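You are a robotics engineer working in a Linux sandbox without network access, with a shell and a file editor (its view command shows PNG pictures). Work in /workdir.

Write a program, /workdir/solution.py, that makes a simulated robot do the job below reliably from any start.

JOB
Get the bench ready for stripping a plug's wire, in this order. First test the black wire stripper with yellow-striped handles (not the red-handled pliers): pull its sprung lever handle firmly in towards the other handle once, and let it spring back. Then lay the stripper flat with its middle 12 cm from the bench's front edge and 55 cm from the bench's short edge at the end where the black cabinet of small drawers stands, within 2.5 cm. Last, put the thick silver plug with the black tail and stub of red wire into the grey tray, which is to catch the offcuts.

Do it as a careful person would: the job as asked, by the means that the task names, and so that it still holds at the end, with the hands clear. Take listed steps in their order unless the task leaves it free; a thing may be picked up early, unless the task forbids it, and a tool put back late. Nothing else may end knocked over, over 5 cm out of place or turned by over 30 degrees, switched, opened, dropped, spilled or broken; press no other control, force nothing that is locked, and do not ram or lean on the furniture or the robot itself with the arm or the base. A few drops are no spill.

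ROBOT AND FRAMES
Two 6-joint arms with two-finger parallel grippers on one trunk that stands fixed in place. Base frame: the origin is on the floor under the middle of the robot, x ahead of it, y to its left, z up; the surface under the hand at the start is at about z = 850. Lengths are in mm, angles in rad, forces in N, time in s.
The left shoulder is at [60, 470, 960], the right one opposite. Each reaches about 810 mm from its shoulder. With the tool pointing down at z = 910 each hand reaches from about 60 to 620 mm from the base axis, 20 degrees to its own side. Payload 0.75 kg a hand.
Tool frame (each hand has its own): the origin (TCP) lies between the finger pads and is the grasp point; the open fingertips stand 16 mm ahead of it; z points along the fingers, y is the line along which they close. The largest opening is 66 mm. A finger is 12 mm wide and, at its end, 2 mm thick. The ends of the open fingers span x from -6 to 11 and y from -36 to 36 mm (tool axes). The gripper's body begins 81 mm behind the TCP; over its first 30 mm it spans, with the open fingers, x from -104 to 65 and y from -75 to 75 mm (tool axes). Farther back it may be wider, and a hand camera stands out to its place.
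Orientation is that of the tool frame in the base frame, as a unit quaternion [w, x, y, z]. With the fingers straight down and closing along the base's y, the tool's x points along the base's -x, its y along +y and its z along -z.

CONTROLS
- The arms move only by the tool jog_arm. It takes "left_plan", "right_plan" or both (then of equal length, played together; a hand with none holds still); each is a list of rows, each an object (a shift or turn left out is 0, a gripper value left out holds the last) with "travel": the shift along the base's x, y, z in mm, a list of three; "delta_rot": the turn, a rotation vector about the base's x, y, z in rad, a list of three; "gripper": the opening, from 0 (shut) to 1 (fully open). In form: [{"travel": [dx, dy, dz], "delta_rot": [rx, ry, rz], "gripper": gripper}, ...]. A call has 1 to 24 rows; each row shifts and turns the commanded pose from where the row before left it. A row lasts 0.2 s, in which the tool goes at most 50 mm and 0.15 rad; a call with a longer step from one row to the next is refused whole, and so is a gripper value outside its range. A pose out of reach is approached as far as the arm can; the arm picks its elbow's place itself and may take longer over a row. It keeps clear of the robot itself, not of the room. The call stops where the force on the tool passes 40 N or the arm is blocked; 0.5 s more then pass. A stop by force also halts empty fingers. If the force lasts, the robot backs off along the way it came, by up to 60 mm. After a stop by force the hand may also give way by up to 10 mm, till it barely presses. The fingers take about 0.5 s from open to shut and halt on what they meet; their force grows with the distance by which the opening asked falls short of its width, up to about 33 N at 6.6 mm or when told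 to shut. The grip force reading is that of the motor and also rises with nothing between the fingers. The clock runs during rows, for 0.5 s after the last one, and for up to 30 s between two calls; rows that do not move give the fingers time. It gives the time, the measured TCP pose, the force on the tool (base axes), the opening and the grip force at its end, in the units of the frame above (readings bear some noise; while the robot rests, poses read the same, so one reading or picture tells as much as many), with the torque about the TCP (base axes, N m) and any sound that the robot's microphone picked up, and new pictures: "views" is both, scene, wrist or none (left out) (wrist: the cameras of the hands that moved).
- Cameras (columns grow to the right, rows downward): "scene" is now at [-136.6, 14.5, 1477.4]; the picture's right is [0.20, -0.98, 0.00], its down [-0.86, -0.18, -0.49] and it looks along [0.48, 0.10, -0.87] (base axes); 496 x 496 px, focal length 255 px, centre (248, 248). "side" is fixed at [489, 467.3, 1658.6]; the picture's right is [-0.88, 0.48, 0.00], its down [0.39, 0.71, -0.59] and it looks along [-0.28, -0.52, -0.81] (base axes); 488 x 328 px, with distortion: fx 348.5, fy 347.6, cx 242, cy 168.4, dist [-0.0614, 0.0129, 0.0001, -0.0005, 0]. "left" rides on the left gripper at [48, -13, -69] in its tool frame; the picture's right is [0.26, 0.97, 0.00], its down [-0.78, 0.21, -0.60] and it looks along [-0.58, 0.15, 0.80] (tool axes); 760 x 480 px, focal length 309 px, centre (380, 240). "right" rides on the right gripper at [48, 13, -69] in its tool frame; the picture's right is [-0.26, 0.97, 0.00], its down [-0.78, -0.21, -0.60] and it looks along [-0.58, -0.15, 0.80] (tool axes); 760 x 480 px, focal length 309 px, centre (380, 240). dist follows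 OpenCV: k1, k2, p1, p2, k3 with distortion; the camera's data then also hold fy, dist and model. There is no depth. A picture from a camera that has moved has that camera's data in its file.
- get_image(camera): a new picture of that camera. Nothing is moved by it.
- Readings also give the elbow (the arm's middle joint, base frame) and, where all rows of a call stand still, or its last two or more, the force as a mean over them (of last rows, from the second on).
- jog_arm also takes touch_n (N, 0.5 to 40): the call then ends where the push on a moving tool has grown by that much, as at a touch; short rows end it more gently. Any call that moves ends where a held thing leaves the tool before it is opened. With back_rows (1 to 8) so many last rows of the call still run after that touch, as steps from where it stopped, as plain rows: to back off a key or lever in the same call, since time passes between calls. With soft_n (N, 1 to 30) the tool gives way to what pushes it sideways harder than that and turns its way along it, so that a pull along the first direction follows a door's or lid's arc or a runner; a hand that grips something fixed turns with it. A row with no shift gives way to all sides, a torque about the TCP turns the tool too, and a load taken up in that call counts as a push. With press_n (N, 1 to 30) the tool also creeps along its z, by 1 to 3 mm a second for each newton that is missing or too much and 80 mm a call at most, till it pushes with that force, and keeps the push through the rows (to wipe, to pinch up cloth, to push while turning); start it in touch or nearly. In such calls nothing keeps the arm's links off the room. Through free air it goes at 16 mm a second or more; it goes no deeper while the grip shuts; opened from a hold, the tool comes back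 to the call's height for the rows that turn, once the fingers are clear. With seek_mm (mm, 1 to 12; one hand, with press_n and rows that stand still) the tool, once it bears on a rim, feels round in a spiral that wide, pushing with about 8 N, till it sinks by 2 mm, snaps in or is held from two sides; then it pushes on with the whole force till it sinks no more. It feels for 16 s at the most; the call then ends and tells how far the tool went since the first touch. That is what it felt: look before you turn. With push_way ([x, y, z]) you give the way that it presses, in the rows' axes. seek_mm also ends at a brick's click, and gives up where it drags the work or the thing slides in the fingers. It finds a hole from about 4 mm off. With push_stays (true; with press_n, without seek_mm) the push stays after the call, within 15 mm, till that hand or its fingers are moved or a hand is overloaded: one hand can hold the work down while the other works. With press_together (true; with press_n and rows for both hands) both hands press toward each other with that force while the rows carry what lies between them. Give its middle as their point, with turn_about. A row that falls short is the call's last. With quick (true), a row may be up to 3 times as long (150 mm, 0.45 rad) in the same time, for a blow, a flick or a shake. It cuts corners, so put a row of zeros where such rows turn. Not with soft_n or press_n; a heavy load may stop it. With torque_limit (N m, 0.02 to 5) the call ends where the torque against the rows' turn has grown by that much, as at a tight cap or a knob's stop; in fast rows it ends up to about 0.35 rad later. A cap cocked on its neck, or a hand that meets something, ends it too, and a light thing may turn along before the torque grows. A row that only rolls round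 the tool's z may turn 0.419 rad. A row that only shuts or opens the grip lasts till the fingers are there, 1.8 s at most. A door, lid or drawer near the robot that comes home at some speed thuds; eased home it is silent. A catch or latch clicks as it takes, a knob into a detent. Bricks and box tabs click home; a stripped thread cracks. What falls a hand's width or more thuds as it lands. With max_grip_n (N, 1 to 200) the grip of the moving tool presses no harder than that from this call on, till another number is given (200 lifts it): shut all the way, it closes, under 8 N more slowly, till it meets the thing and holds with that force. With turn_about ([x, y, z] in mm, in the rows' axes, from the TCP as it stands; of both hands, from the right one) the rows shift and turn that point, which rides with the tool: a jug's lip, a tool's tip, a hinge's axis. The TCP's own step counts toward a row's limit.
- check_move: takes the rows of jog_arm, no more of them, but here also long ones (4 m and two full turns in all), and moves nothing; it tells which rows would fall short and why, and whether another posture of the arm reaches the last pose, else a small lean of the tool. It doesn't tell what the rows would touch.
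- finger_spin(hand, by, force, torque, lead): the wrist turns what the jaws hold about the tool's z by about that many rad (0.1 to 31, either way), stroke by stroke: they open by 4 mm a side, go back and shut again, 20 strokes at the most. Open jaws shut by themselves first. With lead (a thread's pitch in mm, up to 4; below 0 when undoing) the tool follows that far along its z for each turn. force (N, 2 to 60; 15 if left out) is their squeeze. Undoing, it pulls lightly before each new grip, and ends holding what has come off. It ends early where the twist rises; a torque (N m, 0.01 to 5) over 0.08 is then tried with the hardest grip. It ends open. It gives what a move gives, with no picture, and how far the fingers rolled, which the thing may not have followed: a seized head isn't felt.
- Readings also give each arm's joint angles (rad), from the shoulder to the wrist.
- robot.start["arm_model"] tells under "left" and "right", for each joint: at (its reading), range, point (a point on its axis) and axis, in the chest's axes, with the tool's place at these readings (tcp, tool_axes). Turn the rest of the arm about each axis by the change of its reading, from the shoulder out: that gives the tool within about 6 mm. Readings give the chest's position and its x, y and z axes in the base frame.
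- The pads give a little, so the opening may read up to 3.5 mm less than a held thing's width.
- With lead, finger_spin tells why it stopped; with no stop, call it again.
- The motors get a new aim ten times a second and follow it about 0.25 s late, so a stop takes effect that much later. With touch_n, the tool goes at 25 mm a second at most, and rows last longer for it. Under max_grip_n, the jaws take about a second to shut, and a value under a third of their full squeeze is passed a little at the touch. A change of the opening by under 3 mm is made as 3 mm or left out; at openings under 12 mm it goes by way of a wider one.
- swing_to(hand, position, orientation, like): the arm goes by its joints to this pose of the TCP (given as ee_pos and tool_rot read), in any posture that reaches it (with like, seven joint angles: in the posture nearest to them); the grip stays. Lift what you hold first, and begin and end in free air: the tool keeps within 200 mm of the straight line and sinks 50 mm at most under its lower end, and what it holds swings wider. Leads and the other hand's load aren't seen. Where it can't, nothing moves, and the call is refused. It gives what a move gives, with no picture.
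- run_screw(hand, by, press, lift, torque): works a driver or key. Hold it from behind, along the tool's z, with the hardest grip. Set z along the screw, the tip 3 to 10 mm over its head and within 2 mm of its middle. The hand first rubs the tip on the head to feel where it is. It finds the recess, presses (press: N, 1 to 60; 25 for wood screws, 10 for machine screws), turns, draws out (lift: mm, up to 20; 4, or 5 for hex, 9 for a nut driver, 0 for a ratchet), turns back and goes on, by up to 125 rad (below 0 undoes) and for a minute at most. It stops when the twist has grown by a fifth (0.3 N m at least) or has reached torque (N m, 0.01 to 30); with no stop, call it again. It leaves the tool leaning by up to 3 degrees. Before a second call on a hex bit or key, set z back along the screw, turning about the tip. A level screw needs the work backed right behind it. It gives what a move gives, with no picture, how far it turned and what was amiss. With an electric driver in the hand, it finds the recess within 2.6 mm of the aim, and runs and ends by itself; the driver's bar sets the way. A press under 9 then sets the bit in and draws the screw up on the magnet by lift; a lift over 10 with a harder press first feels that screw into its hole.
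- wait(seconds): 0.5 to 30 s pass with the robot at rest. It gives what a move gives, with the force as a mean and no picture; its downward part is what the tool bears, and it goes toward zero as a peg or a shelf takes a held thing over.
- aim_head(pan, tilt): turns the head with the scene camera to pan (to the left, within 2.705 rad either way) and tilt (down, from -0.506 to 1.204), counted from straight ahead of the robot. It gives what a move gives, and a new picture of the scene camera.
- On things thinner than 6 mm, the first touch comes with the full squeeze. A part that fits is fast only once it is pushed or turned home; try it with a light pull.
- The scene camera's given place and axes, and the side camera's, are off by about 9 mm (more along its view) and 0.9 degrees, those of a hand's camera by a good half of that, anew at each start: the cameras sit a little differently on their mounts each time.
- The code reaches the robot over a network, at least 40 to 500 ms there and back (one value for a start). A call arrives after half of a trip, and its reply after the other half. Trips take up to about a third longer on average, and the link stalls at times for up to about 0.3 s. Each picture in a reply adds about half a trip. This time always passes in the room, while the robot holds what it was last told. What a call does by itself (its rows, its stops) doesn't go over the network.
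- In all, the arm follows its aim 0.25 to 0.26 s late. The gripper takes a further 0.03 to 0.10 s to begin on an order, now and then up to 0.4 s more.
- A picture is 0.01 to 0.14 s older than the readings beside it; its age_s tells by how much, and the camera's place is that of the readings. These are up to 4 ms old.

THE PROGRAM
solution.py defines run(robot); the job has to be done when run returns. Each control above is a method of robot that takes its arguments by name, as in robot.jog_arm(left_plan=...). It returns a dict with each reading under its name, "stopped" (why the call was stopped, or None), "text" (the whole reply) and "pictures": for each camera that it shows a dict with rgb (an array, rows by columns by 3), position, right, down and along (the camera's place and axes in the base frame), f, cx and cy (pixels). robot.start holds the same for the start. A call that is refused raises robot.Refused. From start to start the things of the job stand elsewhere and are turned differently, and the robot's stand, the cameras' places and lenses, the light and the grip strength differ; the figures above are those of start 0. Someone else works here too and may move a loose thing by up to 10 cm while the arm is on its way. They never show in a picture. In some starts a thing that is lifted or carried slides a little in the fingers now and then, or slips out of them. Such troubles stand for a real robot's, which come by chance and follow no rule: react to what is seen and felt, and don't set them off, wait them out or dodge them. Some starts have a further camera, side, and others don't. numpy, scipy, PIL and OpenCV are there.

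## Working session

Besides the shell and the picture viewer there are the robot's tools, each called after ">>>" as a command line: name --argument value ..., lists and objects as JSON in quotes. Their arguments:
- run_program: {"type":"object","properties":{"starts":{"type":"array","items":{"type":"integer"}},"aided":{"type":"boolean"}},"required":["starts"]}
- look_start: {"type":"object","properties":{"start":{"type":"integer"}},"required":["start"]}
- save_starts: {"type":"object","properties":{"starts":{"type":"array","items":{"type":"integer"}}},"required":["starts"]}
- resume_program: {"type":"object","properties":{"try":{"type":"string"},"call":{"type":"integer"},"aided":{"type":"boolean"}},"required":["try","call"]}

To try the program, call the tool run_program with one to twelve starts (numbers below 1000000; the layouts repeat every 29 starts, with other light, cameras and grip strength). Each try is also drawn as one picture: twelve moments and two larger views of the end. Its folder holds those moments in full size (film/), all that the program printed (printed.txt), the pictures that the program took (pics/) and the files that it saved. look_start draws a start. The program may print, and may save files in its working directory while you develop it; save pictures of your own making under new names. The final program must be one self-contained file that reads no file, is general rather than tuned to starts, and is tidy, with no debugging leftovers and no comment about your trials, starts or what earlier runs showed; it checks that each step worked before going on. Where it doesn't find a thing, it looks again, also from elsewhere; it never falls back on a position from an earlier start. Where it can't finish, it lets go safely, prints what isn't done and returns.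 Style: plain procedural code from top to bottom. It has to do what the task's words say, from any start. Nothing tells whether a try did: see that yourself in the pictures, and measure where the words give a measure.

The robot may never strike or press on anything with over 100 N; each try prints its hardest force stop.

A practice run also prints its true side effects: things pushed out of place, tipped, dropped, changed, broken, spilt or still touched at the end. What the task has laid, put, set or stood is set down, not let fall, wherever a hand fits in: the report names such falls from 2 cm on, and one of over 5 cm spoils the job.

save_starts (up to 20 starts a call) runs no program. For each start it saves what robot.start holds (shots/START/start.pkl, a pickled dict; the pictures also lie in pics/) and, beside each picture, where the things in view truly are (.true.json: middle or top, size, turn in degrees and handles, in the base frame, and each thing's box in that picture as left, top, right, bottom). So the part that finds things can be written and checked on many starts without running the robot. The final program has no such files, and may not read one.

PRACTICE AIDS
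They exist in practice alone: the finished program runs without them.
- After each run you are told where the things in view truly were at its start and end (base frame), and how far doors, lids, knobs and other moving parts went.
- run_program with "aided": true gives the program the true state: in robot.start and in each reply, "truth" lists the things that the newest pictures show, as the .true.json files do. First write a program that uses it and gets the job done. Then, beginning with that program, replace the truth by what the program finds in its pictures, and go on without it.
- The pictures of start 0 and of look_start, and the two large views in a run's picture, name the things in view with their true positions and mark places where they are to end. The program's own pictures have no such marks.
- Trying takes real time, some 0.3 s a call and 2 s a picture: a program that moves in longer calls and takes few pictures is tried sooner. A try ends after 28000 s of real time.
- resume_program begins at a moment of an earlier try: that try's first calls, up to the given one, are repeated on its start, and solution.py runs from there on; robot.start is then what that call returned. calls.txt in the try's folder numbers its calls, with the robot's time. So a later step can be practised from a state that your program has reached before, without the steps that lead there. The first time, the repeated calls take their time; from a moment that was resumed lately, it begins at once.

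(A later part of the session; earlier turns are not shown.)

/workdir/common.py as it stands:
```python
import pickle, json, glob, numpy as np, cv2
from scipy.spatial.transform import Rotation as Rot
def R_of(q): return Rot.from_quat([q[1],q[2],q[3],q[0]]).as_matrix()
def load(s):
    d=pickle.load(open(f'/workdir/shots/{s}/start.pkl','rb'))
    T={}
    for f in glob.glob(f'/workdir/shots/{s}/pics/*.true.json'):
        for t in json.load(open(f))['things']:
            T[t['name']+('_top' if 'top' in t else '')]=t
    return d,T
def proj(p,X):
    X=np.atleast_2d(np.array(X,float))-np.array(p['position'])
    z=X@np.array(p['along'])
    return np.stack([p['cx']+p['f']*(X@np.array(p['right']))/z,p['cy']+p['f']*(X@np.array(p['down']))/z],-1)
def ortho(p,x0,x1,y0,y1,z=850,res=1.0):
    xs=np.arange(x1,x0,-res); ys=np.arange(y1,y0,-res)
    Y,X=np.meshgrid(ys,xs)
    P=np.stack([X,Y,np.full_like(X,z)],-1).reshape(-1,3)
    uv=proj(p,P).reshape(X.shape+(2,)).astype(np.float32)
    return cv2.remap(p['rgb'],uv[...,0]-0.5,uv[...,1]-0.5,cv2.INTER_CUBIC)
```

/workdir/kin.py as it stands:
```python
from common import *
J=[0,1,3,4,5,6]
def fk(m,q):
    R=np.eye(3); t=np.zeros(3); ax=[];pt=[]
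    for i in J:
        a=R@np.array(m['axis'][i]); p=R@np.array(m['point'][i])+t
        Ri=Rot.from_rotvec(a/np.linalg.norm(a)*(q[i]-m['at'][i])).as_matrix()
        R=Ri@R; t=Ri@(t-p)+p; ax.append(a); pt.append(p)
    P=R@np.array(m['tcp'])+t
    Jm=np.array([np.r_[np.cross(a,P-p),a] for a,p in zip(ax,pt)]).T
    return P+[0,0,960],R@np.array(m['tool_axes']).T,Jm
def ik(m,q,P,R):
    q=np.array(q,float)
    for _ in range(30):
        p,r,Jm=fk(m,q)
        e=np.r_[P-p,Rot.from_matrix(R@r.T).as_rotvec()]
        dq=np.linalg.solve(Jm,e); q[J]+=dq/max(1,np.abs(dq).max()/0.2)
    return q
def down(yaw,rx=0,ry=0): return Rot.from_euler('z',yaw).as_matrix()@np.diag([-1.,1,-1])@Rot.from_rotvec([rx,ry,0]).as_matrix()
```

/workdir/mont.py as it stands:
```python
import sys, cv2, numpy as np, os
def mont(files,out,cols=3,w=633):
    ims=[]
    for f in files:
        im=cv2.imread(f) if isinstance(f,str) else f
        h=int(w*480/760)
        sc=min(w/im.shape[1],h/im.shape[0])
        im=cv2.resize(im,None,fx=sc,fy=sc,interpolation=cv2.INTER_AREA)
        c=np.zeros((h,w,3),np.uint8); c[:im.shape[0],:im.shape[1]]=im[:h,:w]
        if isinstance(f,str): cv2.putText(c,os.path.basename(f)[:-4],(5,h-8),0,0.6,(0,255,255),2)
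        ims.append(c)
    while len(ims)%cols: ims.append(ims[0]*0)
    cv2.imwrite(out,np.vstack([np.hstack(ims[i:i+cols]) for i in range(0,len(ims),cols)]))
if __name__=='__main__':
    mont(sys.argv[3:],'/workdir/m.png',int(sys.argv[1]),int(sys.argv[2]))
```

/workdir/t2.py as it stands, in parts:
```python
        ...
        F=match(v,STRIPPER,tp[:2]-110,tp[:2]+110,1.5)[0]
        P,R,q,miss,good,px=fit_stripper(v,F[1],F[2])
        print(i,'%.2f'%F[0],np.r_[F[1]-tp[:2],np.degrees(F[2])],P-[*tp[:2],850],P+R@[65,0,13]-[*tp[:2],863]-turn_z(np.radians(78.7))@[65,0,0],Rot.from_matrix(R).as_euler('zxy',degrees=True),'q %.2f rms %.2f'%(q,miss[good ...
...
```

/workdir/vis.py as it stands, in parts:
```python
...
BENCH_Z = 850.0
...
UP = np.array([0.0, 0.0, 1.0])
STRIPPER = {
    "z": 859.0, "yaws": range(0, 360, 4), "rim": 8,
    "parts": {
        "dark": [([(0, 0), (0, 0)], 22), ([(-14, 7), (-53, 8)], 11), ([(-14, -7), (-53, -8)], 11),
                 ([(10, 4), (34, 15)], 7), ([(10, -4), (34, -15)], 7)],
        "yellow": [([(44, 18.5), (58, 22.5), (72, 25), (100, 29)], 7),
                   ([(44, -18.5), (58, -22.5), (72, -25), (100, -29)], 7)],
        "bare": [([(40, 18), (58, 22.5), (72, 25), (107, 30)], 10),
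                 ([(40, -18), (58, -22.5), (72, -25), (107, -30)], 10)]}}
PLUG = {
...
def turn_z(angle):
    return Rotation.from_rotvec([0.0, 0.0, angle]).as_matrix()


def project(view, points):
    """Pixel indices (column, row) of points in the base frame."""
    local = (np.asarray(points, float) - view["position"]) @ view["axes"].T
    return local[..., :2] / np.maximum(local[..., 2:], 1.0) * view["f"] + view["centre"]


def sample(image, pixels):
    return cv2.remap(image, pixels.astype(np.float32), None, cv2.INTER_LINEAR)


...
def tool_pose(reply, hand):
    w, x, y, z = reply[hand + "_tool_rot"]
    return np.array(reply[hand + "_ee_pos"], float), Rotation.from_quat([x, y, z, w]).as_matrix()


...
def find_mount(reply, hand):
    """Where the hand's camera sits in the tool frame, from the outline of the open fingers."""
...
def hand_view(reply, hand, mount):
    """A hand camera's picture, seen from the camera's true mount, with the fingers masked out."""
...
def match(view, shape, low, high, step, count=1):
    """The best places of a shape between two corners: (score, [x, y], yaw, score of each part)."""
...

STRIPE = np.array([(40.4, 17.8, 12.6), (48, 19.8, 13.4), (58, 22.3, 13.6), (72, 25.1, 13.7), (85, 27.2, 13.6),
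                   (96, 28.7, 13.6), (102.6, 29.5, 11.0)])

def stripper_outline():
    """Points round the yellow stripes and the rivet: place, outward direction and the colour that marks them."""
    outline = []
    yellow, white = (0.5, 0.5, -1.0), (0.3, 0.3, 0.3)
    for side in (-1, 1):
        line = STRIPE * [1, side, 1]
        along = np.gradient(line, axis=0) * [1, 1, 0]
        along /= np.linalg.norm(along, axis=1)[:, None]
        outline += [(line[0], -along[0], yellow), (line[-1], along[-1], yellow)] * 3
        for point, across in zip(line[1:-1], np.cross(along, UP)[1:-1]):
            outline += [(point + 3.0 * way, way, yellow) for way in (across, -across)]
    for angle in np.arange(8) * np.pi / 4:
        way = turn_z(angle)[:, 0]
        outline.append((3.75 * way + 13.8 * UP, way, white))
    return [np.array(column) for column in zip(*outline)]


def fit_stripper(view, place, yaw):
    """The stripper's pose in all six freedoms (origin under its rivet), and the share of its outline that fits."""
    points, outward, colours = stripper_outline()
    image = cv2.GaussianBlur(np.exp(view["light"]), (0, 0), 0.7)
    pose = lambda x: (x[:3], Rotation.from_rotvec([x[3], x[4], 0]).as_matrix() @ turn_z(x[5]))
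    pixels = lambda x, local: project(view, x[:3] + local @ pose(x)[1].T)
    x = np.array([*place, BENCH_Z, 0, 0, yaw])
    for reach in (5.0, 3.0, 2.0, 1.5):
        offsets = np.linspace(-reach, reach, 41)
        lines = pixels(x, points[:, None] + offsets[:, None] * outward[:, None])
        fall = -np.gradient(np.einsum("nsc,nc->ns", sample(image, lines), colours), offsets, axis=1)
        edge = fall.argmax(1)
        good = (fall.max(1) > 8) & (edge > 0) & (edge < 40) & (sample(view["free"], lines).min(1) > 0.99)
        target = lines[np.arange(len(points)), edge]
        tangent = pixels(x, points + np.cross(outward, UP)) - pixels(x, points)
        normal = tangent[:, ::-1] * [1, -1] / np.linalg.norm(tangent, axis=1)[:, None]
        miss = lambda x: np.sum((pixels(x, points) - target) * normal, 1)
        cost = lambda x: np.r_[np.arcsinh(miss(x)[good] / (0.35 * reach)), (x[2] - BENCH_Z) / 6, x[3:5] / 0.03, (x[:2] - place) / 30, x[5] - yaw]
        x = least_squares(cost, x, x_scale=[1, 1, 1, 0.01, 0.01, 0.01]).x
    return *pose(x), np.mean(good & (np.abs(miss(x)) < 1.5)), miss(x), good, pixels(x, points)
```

View /workdir/o.png

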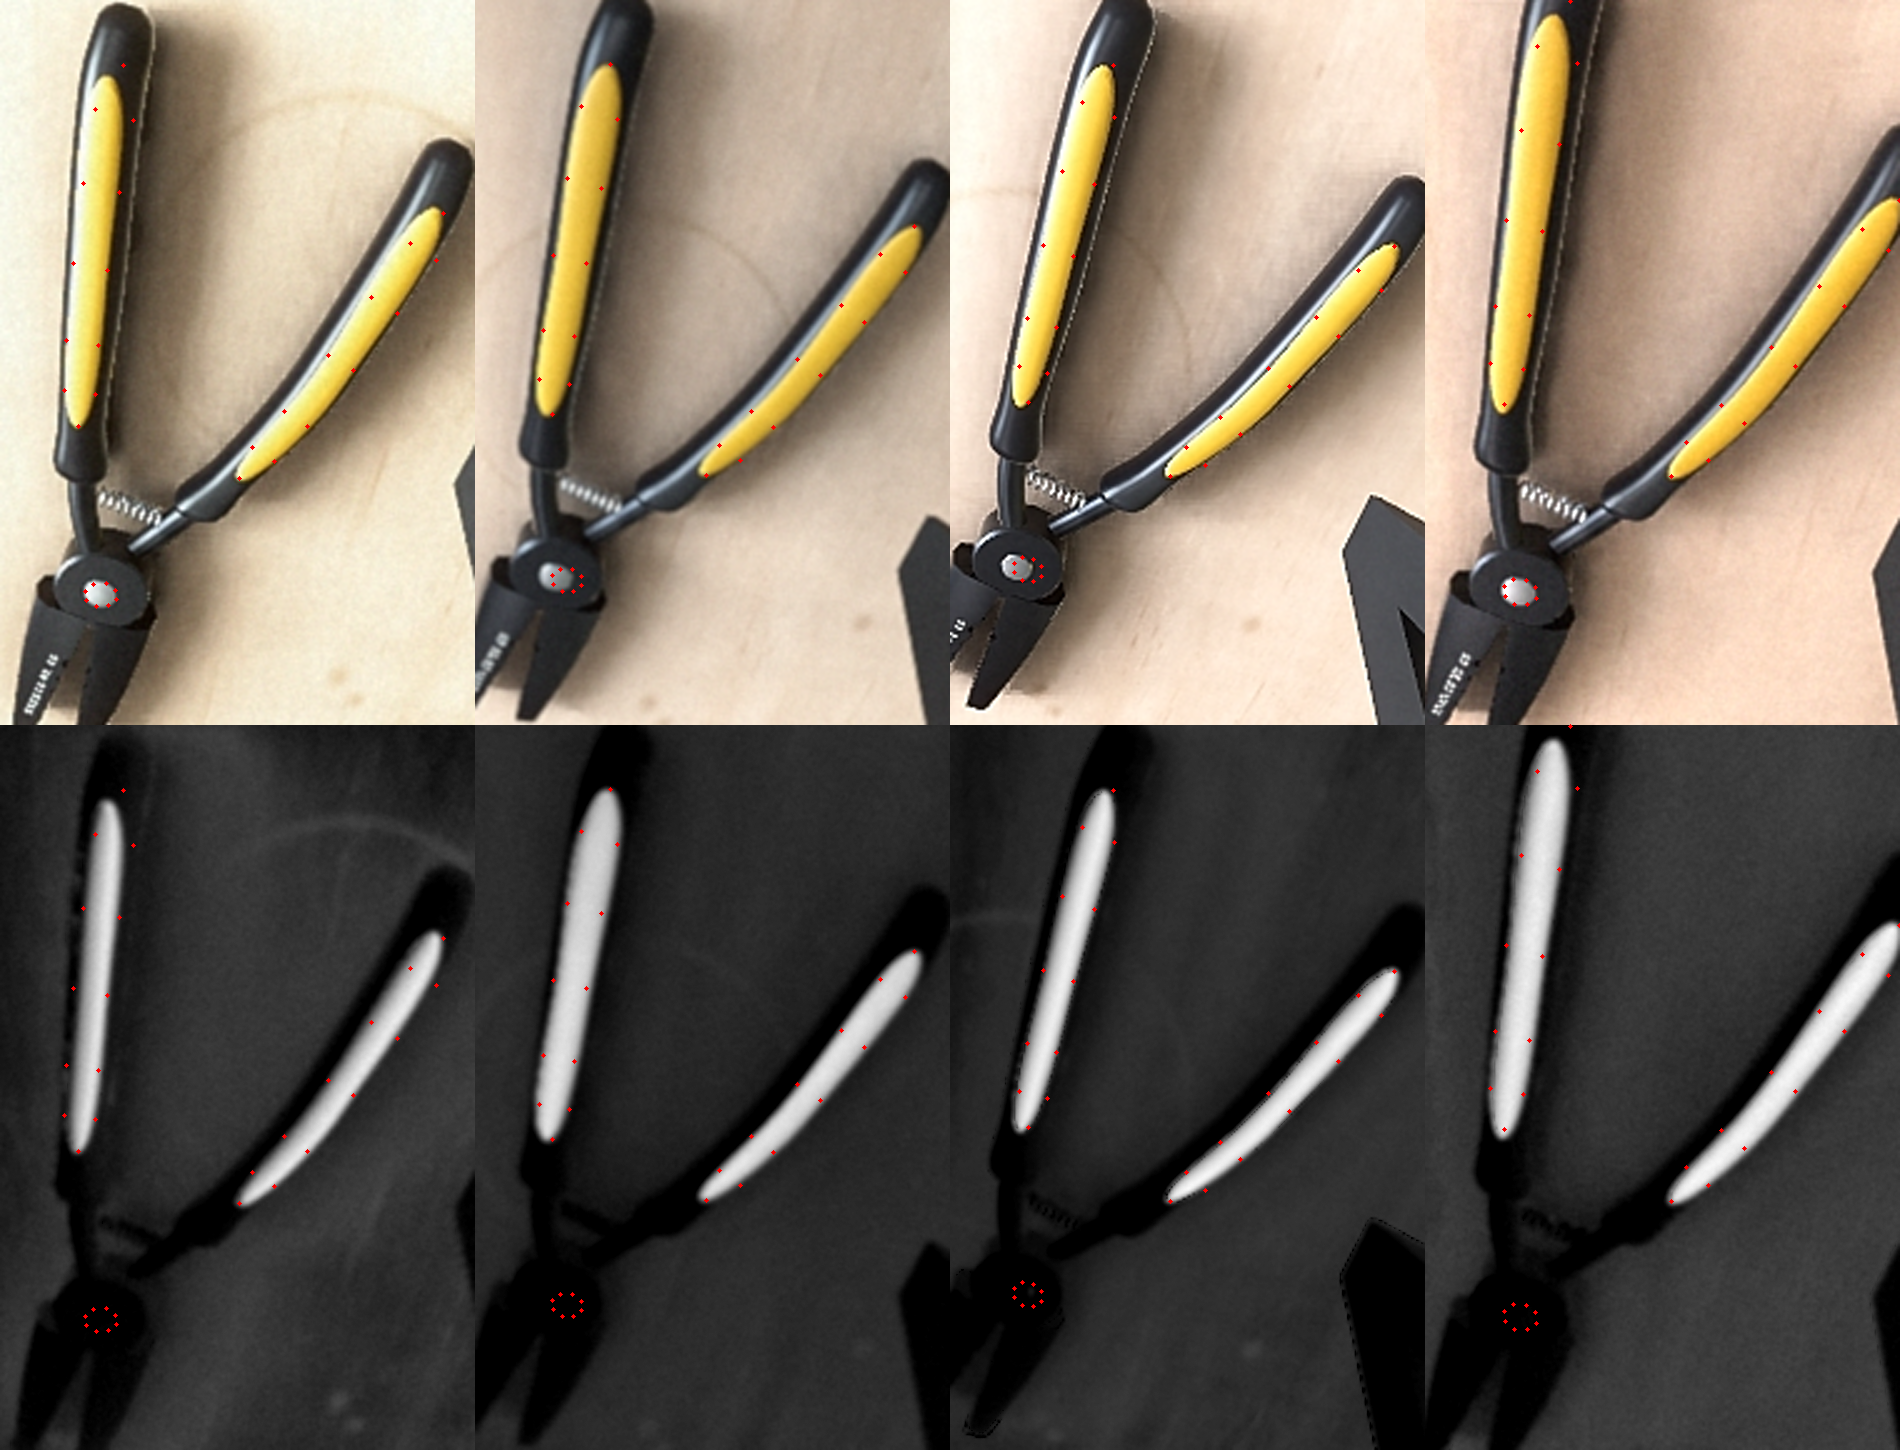

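```bash
cd /workdir; python3 - <<'E'
s=open('vis.py').read()
i=s.index("STRIPE = np.array")
s=s[:i]+'''STRIPES = np.array([
    [(41.3, -18.9, 12.5), (48, -21.3, 13), (58, -24.4, 13.3), (72, -27.4, 13.3), (85, -29.1, 13.3), (96, -30.2, 13.3), (103, -30.7, 11)],
    [(39.5, 16.6, 12.7), (48, 18.3, 13.7), (58, 20.2, 13.8), (72, 22.8, 14), (85, 25.3, 13.8), (96, 27.3, 14), (102.1, 28.3, 10.6)]])


def stripper_outline(STRIPES=STRIPES, widths=(2.5, 3, 3, 3, 3), rivet=3.75):
    """Points round the yellow stripes and the rivet: place, outward direction and the colour that marks them."""
    outline = []
    yellow, white = (0.5, 0.5, -1.0), (0.3, 0.3, 0.3)
    for line in STRIPES:
        along = np.gradient(line, axis=0) * [1, 1, 0]
        along /= np.linalg.norm(along, axis=1)[:, None]
        outline += [(line[0], -along[0], yellow), (line[-1], along[-1], yellow)] * 2
        for point, across, width in zip(line[1:-1], np.cross(along, UP)[1:-1], widths):
            outline += [(point + width * way, way, yellow) for way in (across, -across)]
    for angle in np.arange(8) * np.pi / 4:
        way = turn_z(angle)[:, 0]
        outline.append((rivet * way + 13.8 * UP, way, white))
    return [np.array(column) for column in zip(*outline)]


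def fit_stripper(view, place, yaw, model=None):
    """The stripper's pose in all six freedoms (origin under its rivet), and the share of its outline that fits."""
    points, outward, colours = model or stripper_outline()
    image = cv2.GaussianBlur(np.exp(view["light"]), (0, 0), 0.7)
    pose = lambda x: (x[:3], Rotation.from_rotvec([x[3], x[4], 0]).as_matrix() @ turn_z(x[5]))
    pixels = lambda x, local: project(view, x[:3] + local @ pose(x)[1].T)
    x = np.array([*place, BENCH_Z, 0, 0, yaw])
    for reach in (6.0, 4.0, 2.5, 2.0):
        offsets = np.linspace(-reach, reach, 25)
        lines = pixels(x, points[:, None] + offsets[:, None] * outward[:, None])
        fall = -np.gradient(np.einsum("nsc,nc->ns", sample(image, lines), colours), offsets, axis=1)
        good = (fall.max(1) > 8) & (sample(view["free"], lines).min(1) > 0.99)
        weight = np.maximum(fall - 0.6 * fall.max(1, keepdims=True), 1e-9)
        target = np.einsum("ns,nsc->nc", weight / weight.sum(1, keepdims=True), lines)
        tangent = pixels(x, points + np.cross(outward, UP)) - pixels(x, points)
        normal = tangent[:, ::-1] * [1, -1] / np.linalg.norm(tangent, axis=1)[:, None]
        miss = lambda x: np.sum((pixels(x, points) - target) * normal, 1)
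        cost = lambda x: np.r_[np.arcsinh(miss(x)[good] / (0.3 * reach)), (x[2] - BENCH_Z) / 6, x[3:5] / 0.03, (x[:2] - place) / 30, x[5] - yaw]
        x = least_squares(cost, x, x_scale=[1, 1, 1, 0.01, 0.01, 0.01]).x
    return *pose(x), np.mean(good & (np.abs(miss(x)) < 1.5)), miss(x), good, pixels(x, points), target, normal, x
'''
s=s.replace('''"yellow": [([(44, 18.5), (58, 22.5), (72, 25), (100, 29)], 7),
                   ([(44, -18.5), (58, -22.5), (72, -25), (100, -29)], 7)],''','''"yellow": [([(43, 17.3), (100, 28)], 7), ([(44, -20), (58, -24.4), (72, -27.4), (100, -30.5)], 7)],''')
s=s.replace('''"bare": [([(40, 18), (58, 22.5), (72, 25), (107, 30)], 10),
                 ([(40, -18), (58, -22.5), (72, -25), (107, -30)], 10)]''','''"bare": [([(34, 15.6), (107, 29)], 10), ([(36, -17), (58, -24.4), (72, -27.4), (107, -31)], 10)]''')
open('vis.py','w').write(s)
s=open('t2.py').read().replace("miss,good,px=","miss,good,px,*_="); open('t2.py','w').write(s)
E
cat > t3.py <<'E'
from vis import *
from common import *
from scipy.sparse import lil_matrix
np.set_printoptions(precision=1,suppress=True,linewidth=200)
V=[]
for s in (0,3,8,12):
    L=pickle.load(open(f'runs/005_start{s}/log.pkl','rb'))
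    T={t['name']+('_top' if 'top' in t else ''):t for t in L[0][1]['truth']}; tp=np.array(T['wire stripper lever']['pivot'])
    mount,c=find_mount(L[0][1],'left')
    for i,(t,r) in enumerate(L):
        if t!='Ls': continue
        v=hand_view(r,'left',mount); F=match(v,STRIPPER,tp[:2]-40,tp[:2]+40,1.5)[0]
        V.append(dict(s=s,i=i,v=v,F=F))
def model(m):
    S=STRIPES.copy(); S[:,1:-1,1]+=m[:10].reshape(2,5); S[:,[0,-1],0]+=m[10:14].reshape(2,2); S[:,1:-1,2]=13.5+m[14]; S[:,0,2]=12.6+m[15]; S[:,-1,2]=11+m[16]
    S[:,0,1]=S[:,1,1]+(S[:,0,0]-S[:,1,0])*(S[:,2,1]-S[:,1,1])/10*1.07; S[:,-1,1]=S[:,-2,1]+(S[:,-1,0]-S[:,-2,0])*(S[:,-2,1]-S[:,-3,1])/11
    return S,3+m[17:22],3.75+m[22]
m=np.zeros(23)
def pix(d,x,loc): return project(d['v'],x[:3]+loc@(Rot.from_rotvec([x[3],x[4],0]).as_matrix()@turn_z(x[5])).T)
for it in range(3):
    M=stripper_outline(*model(m)); N=len(M[0])
    for d in V: *_,d['good'],_,d['t'],d['n'],d['x']=fit_stripper(d['v'],d['F'][1],d['F'][2],M)
    def res(X):
        P=stripper_outline(*model(X[:23]))[0]; o=[]
        for j,d in enumerate(V):
            x=X[23+6*j:29+6*j]
            o.append(np.r_[np.sum((pix(d,x,P)-d['t'])*d['n'],1)*d['good']/0.3,(x[2]-850)/6,x[3:5]/0.04])
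        return np.r_[np.ravel(o),X[:23]/2,X[:10].sum()*10]
    X=np.r_[m,np.ravel([d['x'] for d in V])]; sp=lil_matrix((len(res(X)),len(X)),dtype=int); sp[:,:23]=1
    for j in range(len(V)): sp[j*(N+3):(j+1)*(N+3),23+6*j:29+6*j]=1
    r=least_squares(res,X,jac_sparsity=sp,loss='soft_l1',x_scale=np.r_[np.ones(23),np.tile([1,1,1,.01,.01,.01],len(V))],max_nfev=30); X=r.x; m=X[:23]
    f=r.fun[:len(V)*(N+3)].reshape(-1,N+3)[:,:N]*.3; print(np.median(abs(f[f!=0])),np.mean(f!=0))
S,w,rv=model(m); print(S.round(1).tolist(),w,rv)
for j,d in enumerate(V):
    x=X[23+6*j:29+6*j]
    if d['i'] in (1,2,3,4,7,16,18): print(d['s'],d['i'],x[:3],np.degrees(x[3:]))
E
python3 t3.py
```

```text
0.21803748379601073 0.9915123456790124
0.20524020741329477 0.9918981481481481
0.19813017882253928 0.9918981481481481
[[[41.4, -18.9, 13.6], [48.0, -21.2, 13.5], [58.0, -24.4, 13.5], [72.0, -27.4, 13.5], [85.0, -29.0, 13.5], [96.0, -30.1, 13.5], [103.7, -30.9, 13.5]], [[40.1, 16.6, 13.6], [48.0, 18.2, 13.5], [58.0, 20.1, 13.5], [72.0, 22.7, 13.5], [85.0, 25.3, 13.5], [96.0, 27.3, 13.5], [102.3, 28.5, 13.5]]] [2.5 3.  3.  3.2 3. ] 3.855146241503939
0 1 [312.  187.1 855.2] [-3.  -1.7 82.9]
0 2 [309.6 189.  854.4] [-3.7 -3.8 83.7]
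0 3 [308.  192.1 853.8] [-3.1 -2.6 84. ]
0 4 [307.7 193.9 853.8] [-3.2 -3.8 84.5]
0 7 [309.  191.6 854.1] [-3.4 -3.5 83.8]
0 16 [301.1 192.3 853.4] [-2.3 -0.5 83.8]
0 18 [298.5 189.7 852.3] [-3.2 -0.7 83.6]
3 1 [326.5 286.8 850.3] [ 0.6  0.7 78.9]
3 2 [328.7 287.4 850. ] [ 0.4  0.4 79. ]
3 3 [330.2 287.9 849.5] [ 0.7  1.  79.1]
3 4 [331.3 287.5 849. ] [ 0.5  1.  79.2]
3 7 [329.9 287.4 849.4] [ 0.3  0.6 79.1]
3 16 [329.3 290.7 848.3] [ 0.8  1.8 79. ]
3 18 [329.5 291.2 850. ] [ 1.   1.7 79. ]
8 1 [400.7 244.5 845.2] [ 1.9 -2.5 76.8]
8 2 [400.5 242.4 846.1] [ 2.  -2.2 76.5]
8 3 [399.7 240.7 846.5] [ 2.4 -1.5 76.3]
8 4 [399.2 239.  846.8] [ 1.8 -2.  76.2]
8 7 [399.5 240.6 846.4] [ 2.2 -1.4 76.2]
8 16 [402.4 238.7 852.6] [ 0.1 -1.4 76. ]
8 18 [404.8 238.7 853.3] [ 0.4 -1.5 76.3]
12 1 [445.2 176.7 851.4] [-0.1  1.  78.8]
12 2 [448.3 177.2 850.7] [-0.1  1.1 79.1]
12 3 [450.3 177.4 850.6] [ 0.   1.2 79.3]
12 4 [451.7 177.5 850.6] [ 0.2  1.3 79.5]
12 7 [450.1 177.4 850.5] [ 0.1  1.1 79.2]
12 16 [447.8 179.5 849.1] [ 0.3  2.8 79.2]
12 18 [447.1 179.7 851.2] [-0.2  2.7 78.9]
```

```bash
cd /workdir; python3 - <<'E'
s=open('vis.py').read()
i=s.index("STRIPES = np.array"); j=s.index("def stripper_outline")
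s=s[:i]+'''STRIPES = np.array([[(41.4, -18.9), (48, -21.2), (58, -24.4), (72, -27.4), (85, -29.0), (96, -30.1), (103.7, -30.9)],
                    [(40.1, 16.6), (48, 18.2), (58, 20.1), (72, 22.7), (85, 25.3), (96, 27.3), (102.3, 28.5)]])


'''+s[j:]
s=s.replace("def stripper_outline(STRIPES=STRIPES, widths=(2.5, 3, 3, 3, 3), rivet=3.75):","def stripper_outline():")
s=s.replace("""    for line in STRIPES:
        along = np.gradient(line, axis=0) * [1, 1, 0]""","""    for stripe in STRIPES:
        line = np.c_[stripe, np.full(len(stripe), 13.5)]
        along = np.gradient(line, axis=0)""").replace("[1:-1], widths)","[1:-1], (2.5, 3, 3, 3.2, 3))").replace("rivet * way","3.85 * way")
s=s.replace("def fit_stripper(view, place, yaw, model=None):","def fit_stripper(view, place, yaw):").replace("model or stripper_outline()","stripper_outline()")
s=s.replace("(x[2] - BENCH_Z) / 6, x[3:5] / 0.03,","sag(x) / 4, x[3:5] / 0.04,")
s=s.replace("    x = np.array([*place, BENCH_Z, 0, 0, yaw])","    sag = lambda x: (view[\"position\"] - x[:3]) @ pose(x)[1][:, 2] - (view[\"position\"][2] - BENCH_Z)\n    x = np.array([*place, BENCH_Z, 0, 0, yaw])")
open('vis.py','w').write(s)
E
cat > t4.py <<'E'
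from vis import *
from common import *
from kin import fk,ik
d,T=load(0); p=d['pictures']['left']; P0,R0=tool_pose(d,'left'); A=np.array([p['right'],p['down'],p['along']])@R0
rng=np.random.default_rng(0); mounts=np.array([48,-13,-69])+rng.normal(0,1,(12,3))*[4.7,3.1,5.3]
F=[]
for m in mounts:
    v=hand_view(d,'left',m); F.append(v['free'])
pts=stripper_outline()[0]; pts=(pts-[27.8,-11.9,0])@turn_z(np.radians(79)).T+[0,0,850]
res=[]
for yaw in (-20,-10,0,10,20,-160,-170,-180,-190,-200):
  for lean in (-20,-10,0,10):
    for back in (-40,-20,0,20,40,60,80,100):
      for H in (330,380):
        R=turn_z(np.radians(yaw))@Rot.from_euler('y',-lean,degrees=True).as_matrix()@np.diag([-1.,1,-1])
        ok=[];ed=[]
        for gap in (260,450,550):
          cam=np.array([-back*np.sign(np.cos(np.radians(yaw))),gap/2,850+H]); tcp=cam-R@[48,-13,-69]
          for m,fr in zip(mounts,F):
            Re=Rot.from_rotvec(rng.normal(0,0.04,3)).as_matrix()@R
            v=dict(position=tcp+Re@m+rng.normal(0,8,3)*[1,1,.5],axes=A@Re.T,f=308.8,centre=np.array([380,240]))
            ok.append((sample(fr,project(v,pts)[None])>.99).all())
            e=np.c_[np.arange(-100,150,10),[gap]*25,[850]*25]; ed.append(((sample(fr,project(v,e+[0,25,0])[None])>.99)&(sample(fr,project(v,e-[0,25,0])[None])>.99)).sum()*10)
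        res.append((np.mean(ok),np.percentile(ed,5),yaw,lean,back,H))
res.sort(reverse=True)
for r in [r for r in res if r[5]==330][:14]+[r for r in res if r[5]==380][:14]+[r for r in res if abs(r[2])<30][:8]: print(np.round(r,2).tolist())
E
python3 t4.py
```

```text
[1.0, 80.0, -190.0, 10.0, 100.0, 330.0]
[1.0, 70.0, -190.0, 0.0, 80.0, 330.0]
[1.0, 70.0, -190.0, -10.0, 0.0, 330.0]
[1.0, 67.5, -190.0, 0.0, 60.0, 330.0]
[1.0, 65.0, -200.0, 0.0, 100.0, 330.0]
[1.0, 55.0, -190.0, -10.0, 20.0, 330.0]
[1.0, 50.0, -190.0, 0.0, 100.0, 330.0]
[1.0, 37.5, -180.0, 0.0, 40.0, 330.0]
[1.0, 37.5, -200.0, -10.0, 40.0, 330.0]
[1.0, 37.5, -200.0, -20.0, -20.0, 330.0]
[1.0, 27.5, -180.0, 10.0, 100.0, 330.0]
[1.0, 10.0, -180.0, -10.0, 0.0, 330.0]
[1.0, 0.0, -170.0, 0.0, 40.0, 330.0]
[1.0, 0.0, -180.0, -10.0, -20.0, 330.0]
[1.0, 95.0, -190.0, 0.0, 100.0, 380.0]
[1.0, 87.5, -190.0, 0.0, 80.0, 380.0]
[1.0, 87.5, -190.0, 0.0, 60.0, 380.0]
[1.0, 87.5, -200.0, 0.0, 100.0, 380.0]
[1.0, 87.5, -200.0, 0.0, 80.0, 380.0]
[1.0, 87.5, -200.0, -10.0, 60.0, 380.0]
[1.0, 85.0, -190.0, -10.0, 20.0, 380.0]
[1.0, 85.0, -190.0, -10.0, 0.0, 380.0]
[1.0, 85.0, -200.0, -20.0, -40.0, 380.0]
[1.0, 80.0, -190.0, -10.0, 40.0, 380.0]
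[1.0, 77.5, -180.0, 0.0, 60.0, 380.0]
[1.0, 77.5, -180.0, -20.0, -40.0, 380.0]
[1.0, 77.5, -200.0, -10.0, 40.0, 380.0]
[1.0, 77.5, -200.0, -10.0, 20.0, 380.0]
[0.94, 97.5, -20.0, 10.0, 80.0, 330.0]
[0.92, 197.5, -10.0, 0.0, 60.0, 380.0]
[0.92, 150.0, -20.0, 0.0, 40.0, 330.0]
[0.92, 145.0, -20.0, 10.0, 100.0, 380.0]
[0.89, 192.5, -10.0, -10.0, 0.0, 380.0]
[0.89, 180.0, -10.0, 0.0, 80.0, 380.0]
[0.89, 157.5, -20.0, -10.0, -20.0, 380.0]
[0.89, 147.5, -20.0, 0.0, 40.0, 380.0]
```

```bash
cd /workdir; sed -i "s/v=hand_view(d,'left',m)/v=hand_view(dict(d,left_opening=0),'left',m)/; s/for yaw in (-20,-10,0,10,20,-160,-170,-180,-190,-200)/for yaw in (-30,-20,-10,0,10)/; s/+\[r for r in res if abs(r\[2\])<30\]\[:8\]//" t4.py; python3 t4.py; ls runs/004_start0/pics | wc -l; python3 - <<'E'
from common import *
L=pickle.load(open('runs/004_start0/log.pkl','rb'))
print([(i,t,r['left_opening'],list(r['pictures'])) for i,(t,r) in enumerate(L) if r['left_opening']<60 or r['right_opening']<60])
E
```

```text
[1.0, 120.0, -20.0, 0.0, 40.0, 330.0]
[1.0, 50.0, -30.0, 10.0, 100.0, 330.0]
[0.97, 160.0, -20.0, 0.0, 60.0, 330.0]
[0.97, 87.5, -30.0, 0.0, 40.0, 330.0]
[0.97, 0.0, -30.0, 10.0, 80.0, 330.0]
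[0.94, 157.5, -20.0, -10.0, 0.0, 330.0]
[0.94, 127.5, -20.0, 10.0, 100.0, 330.0]
[0.94, 110.0, -30.0, 0.0, 60.0, 330.0]
[0.94, 97.5, -30.0, -10.0, 0.0, 330.0]
[0.94, 90.0, -30.0, -10.0, -20.0, 330.0]
[0.94, 55.0, -30.0, 0.0, 20.0, 330.0]
[0.92, 180.0, -20.0, -10.0, 40.0, 330.0]
[0.92, 177.5, -10.0, 0.0, 80.0, 330.0]
[0.92, 177.5, -20.0, 0.0, 100.0, 330.0]
[1.0, 190.0, -10.0, -10.0, 20.0, 380.0]
[1.0, 170.0, -20.0, 0.0, 60.0, 380.0]
[1.0, 167.5, -20.0, -10.0, 0.0, 380.0]
[1.0, 90.0, -30.0, 0.0, 40.0, 380.0]
[0.97, 180.0, -20.0, 0.0, 80.0, 380.0]
[0.97, 145.0, -20.0, -10.0, -20.0, 380.0]
[0.97, 140.0, -20.0, 0.0, 40.0, 380.0]
[0.97, 135.0, -20.0, 10.0, 100.0, 380.0]
[0.97, 120.0, -30.0, -10.0, 0.0, 380.0]
[0.97, 67.5, -30.0, 0.0, 20.0, 380.0]
[0.97, 47.5, -30.0, 10.0, 100.0, 380.0]
[0.94, 195.0, -20.0, 0.0, 100.0, 380.0]
[0.94, 180.0, -10.0, -20.0, -40.0, 380.0]
[0.94, 177.5, -10.0, 0.0, 100.0, 380.0]
34
[(15, 'grip', 50.0, ['left']), (16, 'grip', 33.0, ['left']), (17, 'grip', 16.0, ['left']), (18, 'grip', 0.0, ['left'])]
```

```bash
cd /workdir; python3 - <<'E'
from vis import *
from common import *
from mont import mont
L=pickle.load(open('runs/004_start0/log.pkl','rb')); m,c=find_mount(L[0][1],'left'); print(m); tiles=[]
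for i in (16,18):
    r=L[i][1]; v=hand_view(r,'left',m); im=r['pictures']['left']['rgb'][...,::-1].copy(); im=(255*(im/255)**.6).astype(np.uint8)
    cs,_=cv2.findContours((v['free']<.5).astype(np.uint8),0,1); cv2.drawContours(im,cs,-1,(0,0,255),1); tiles.append(im)
mont(tiles,'o.png',2,760)
E
```

```text
[ 42.67292984 -12.66244508 -69.18557051]
```

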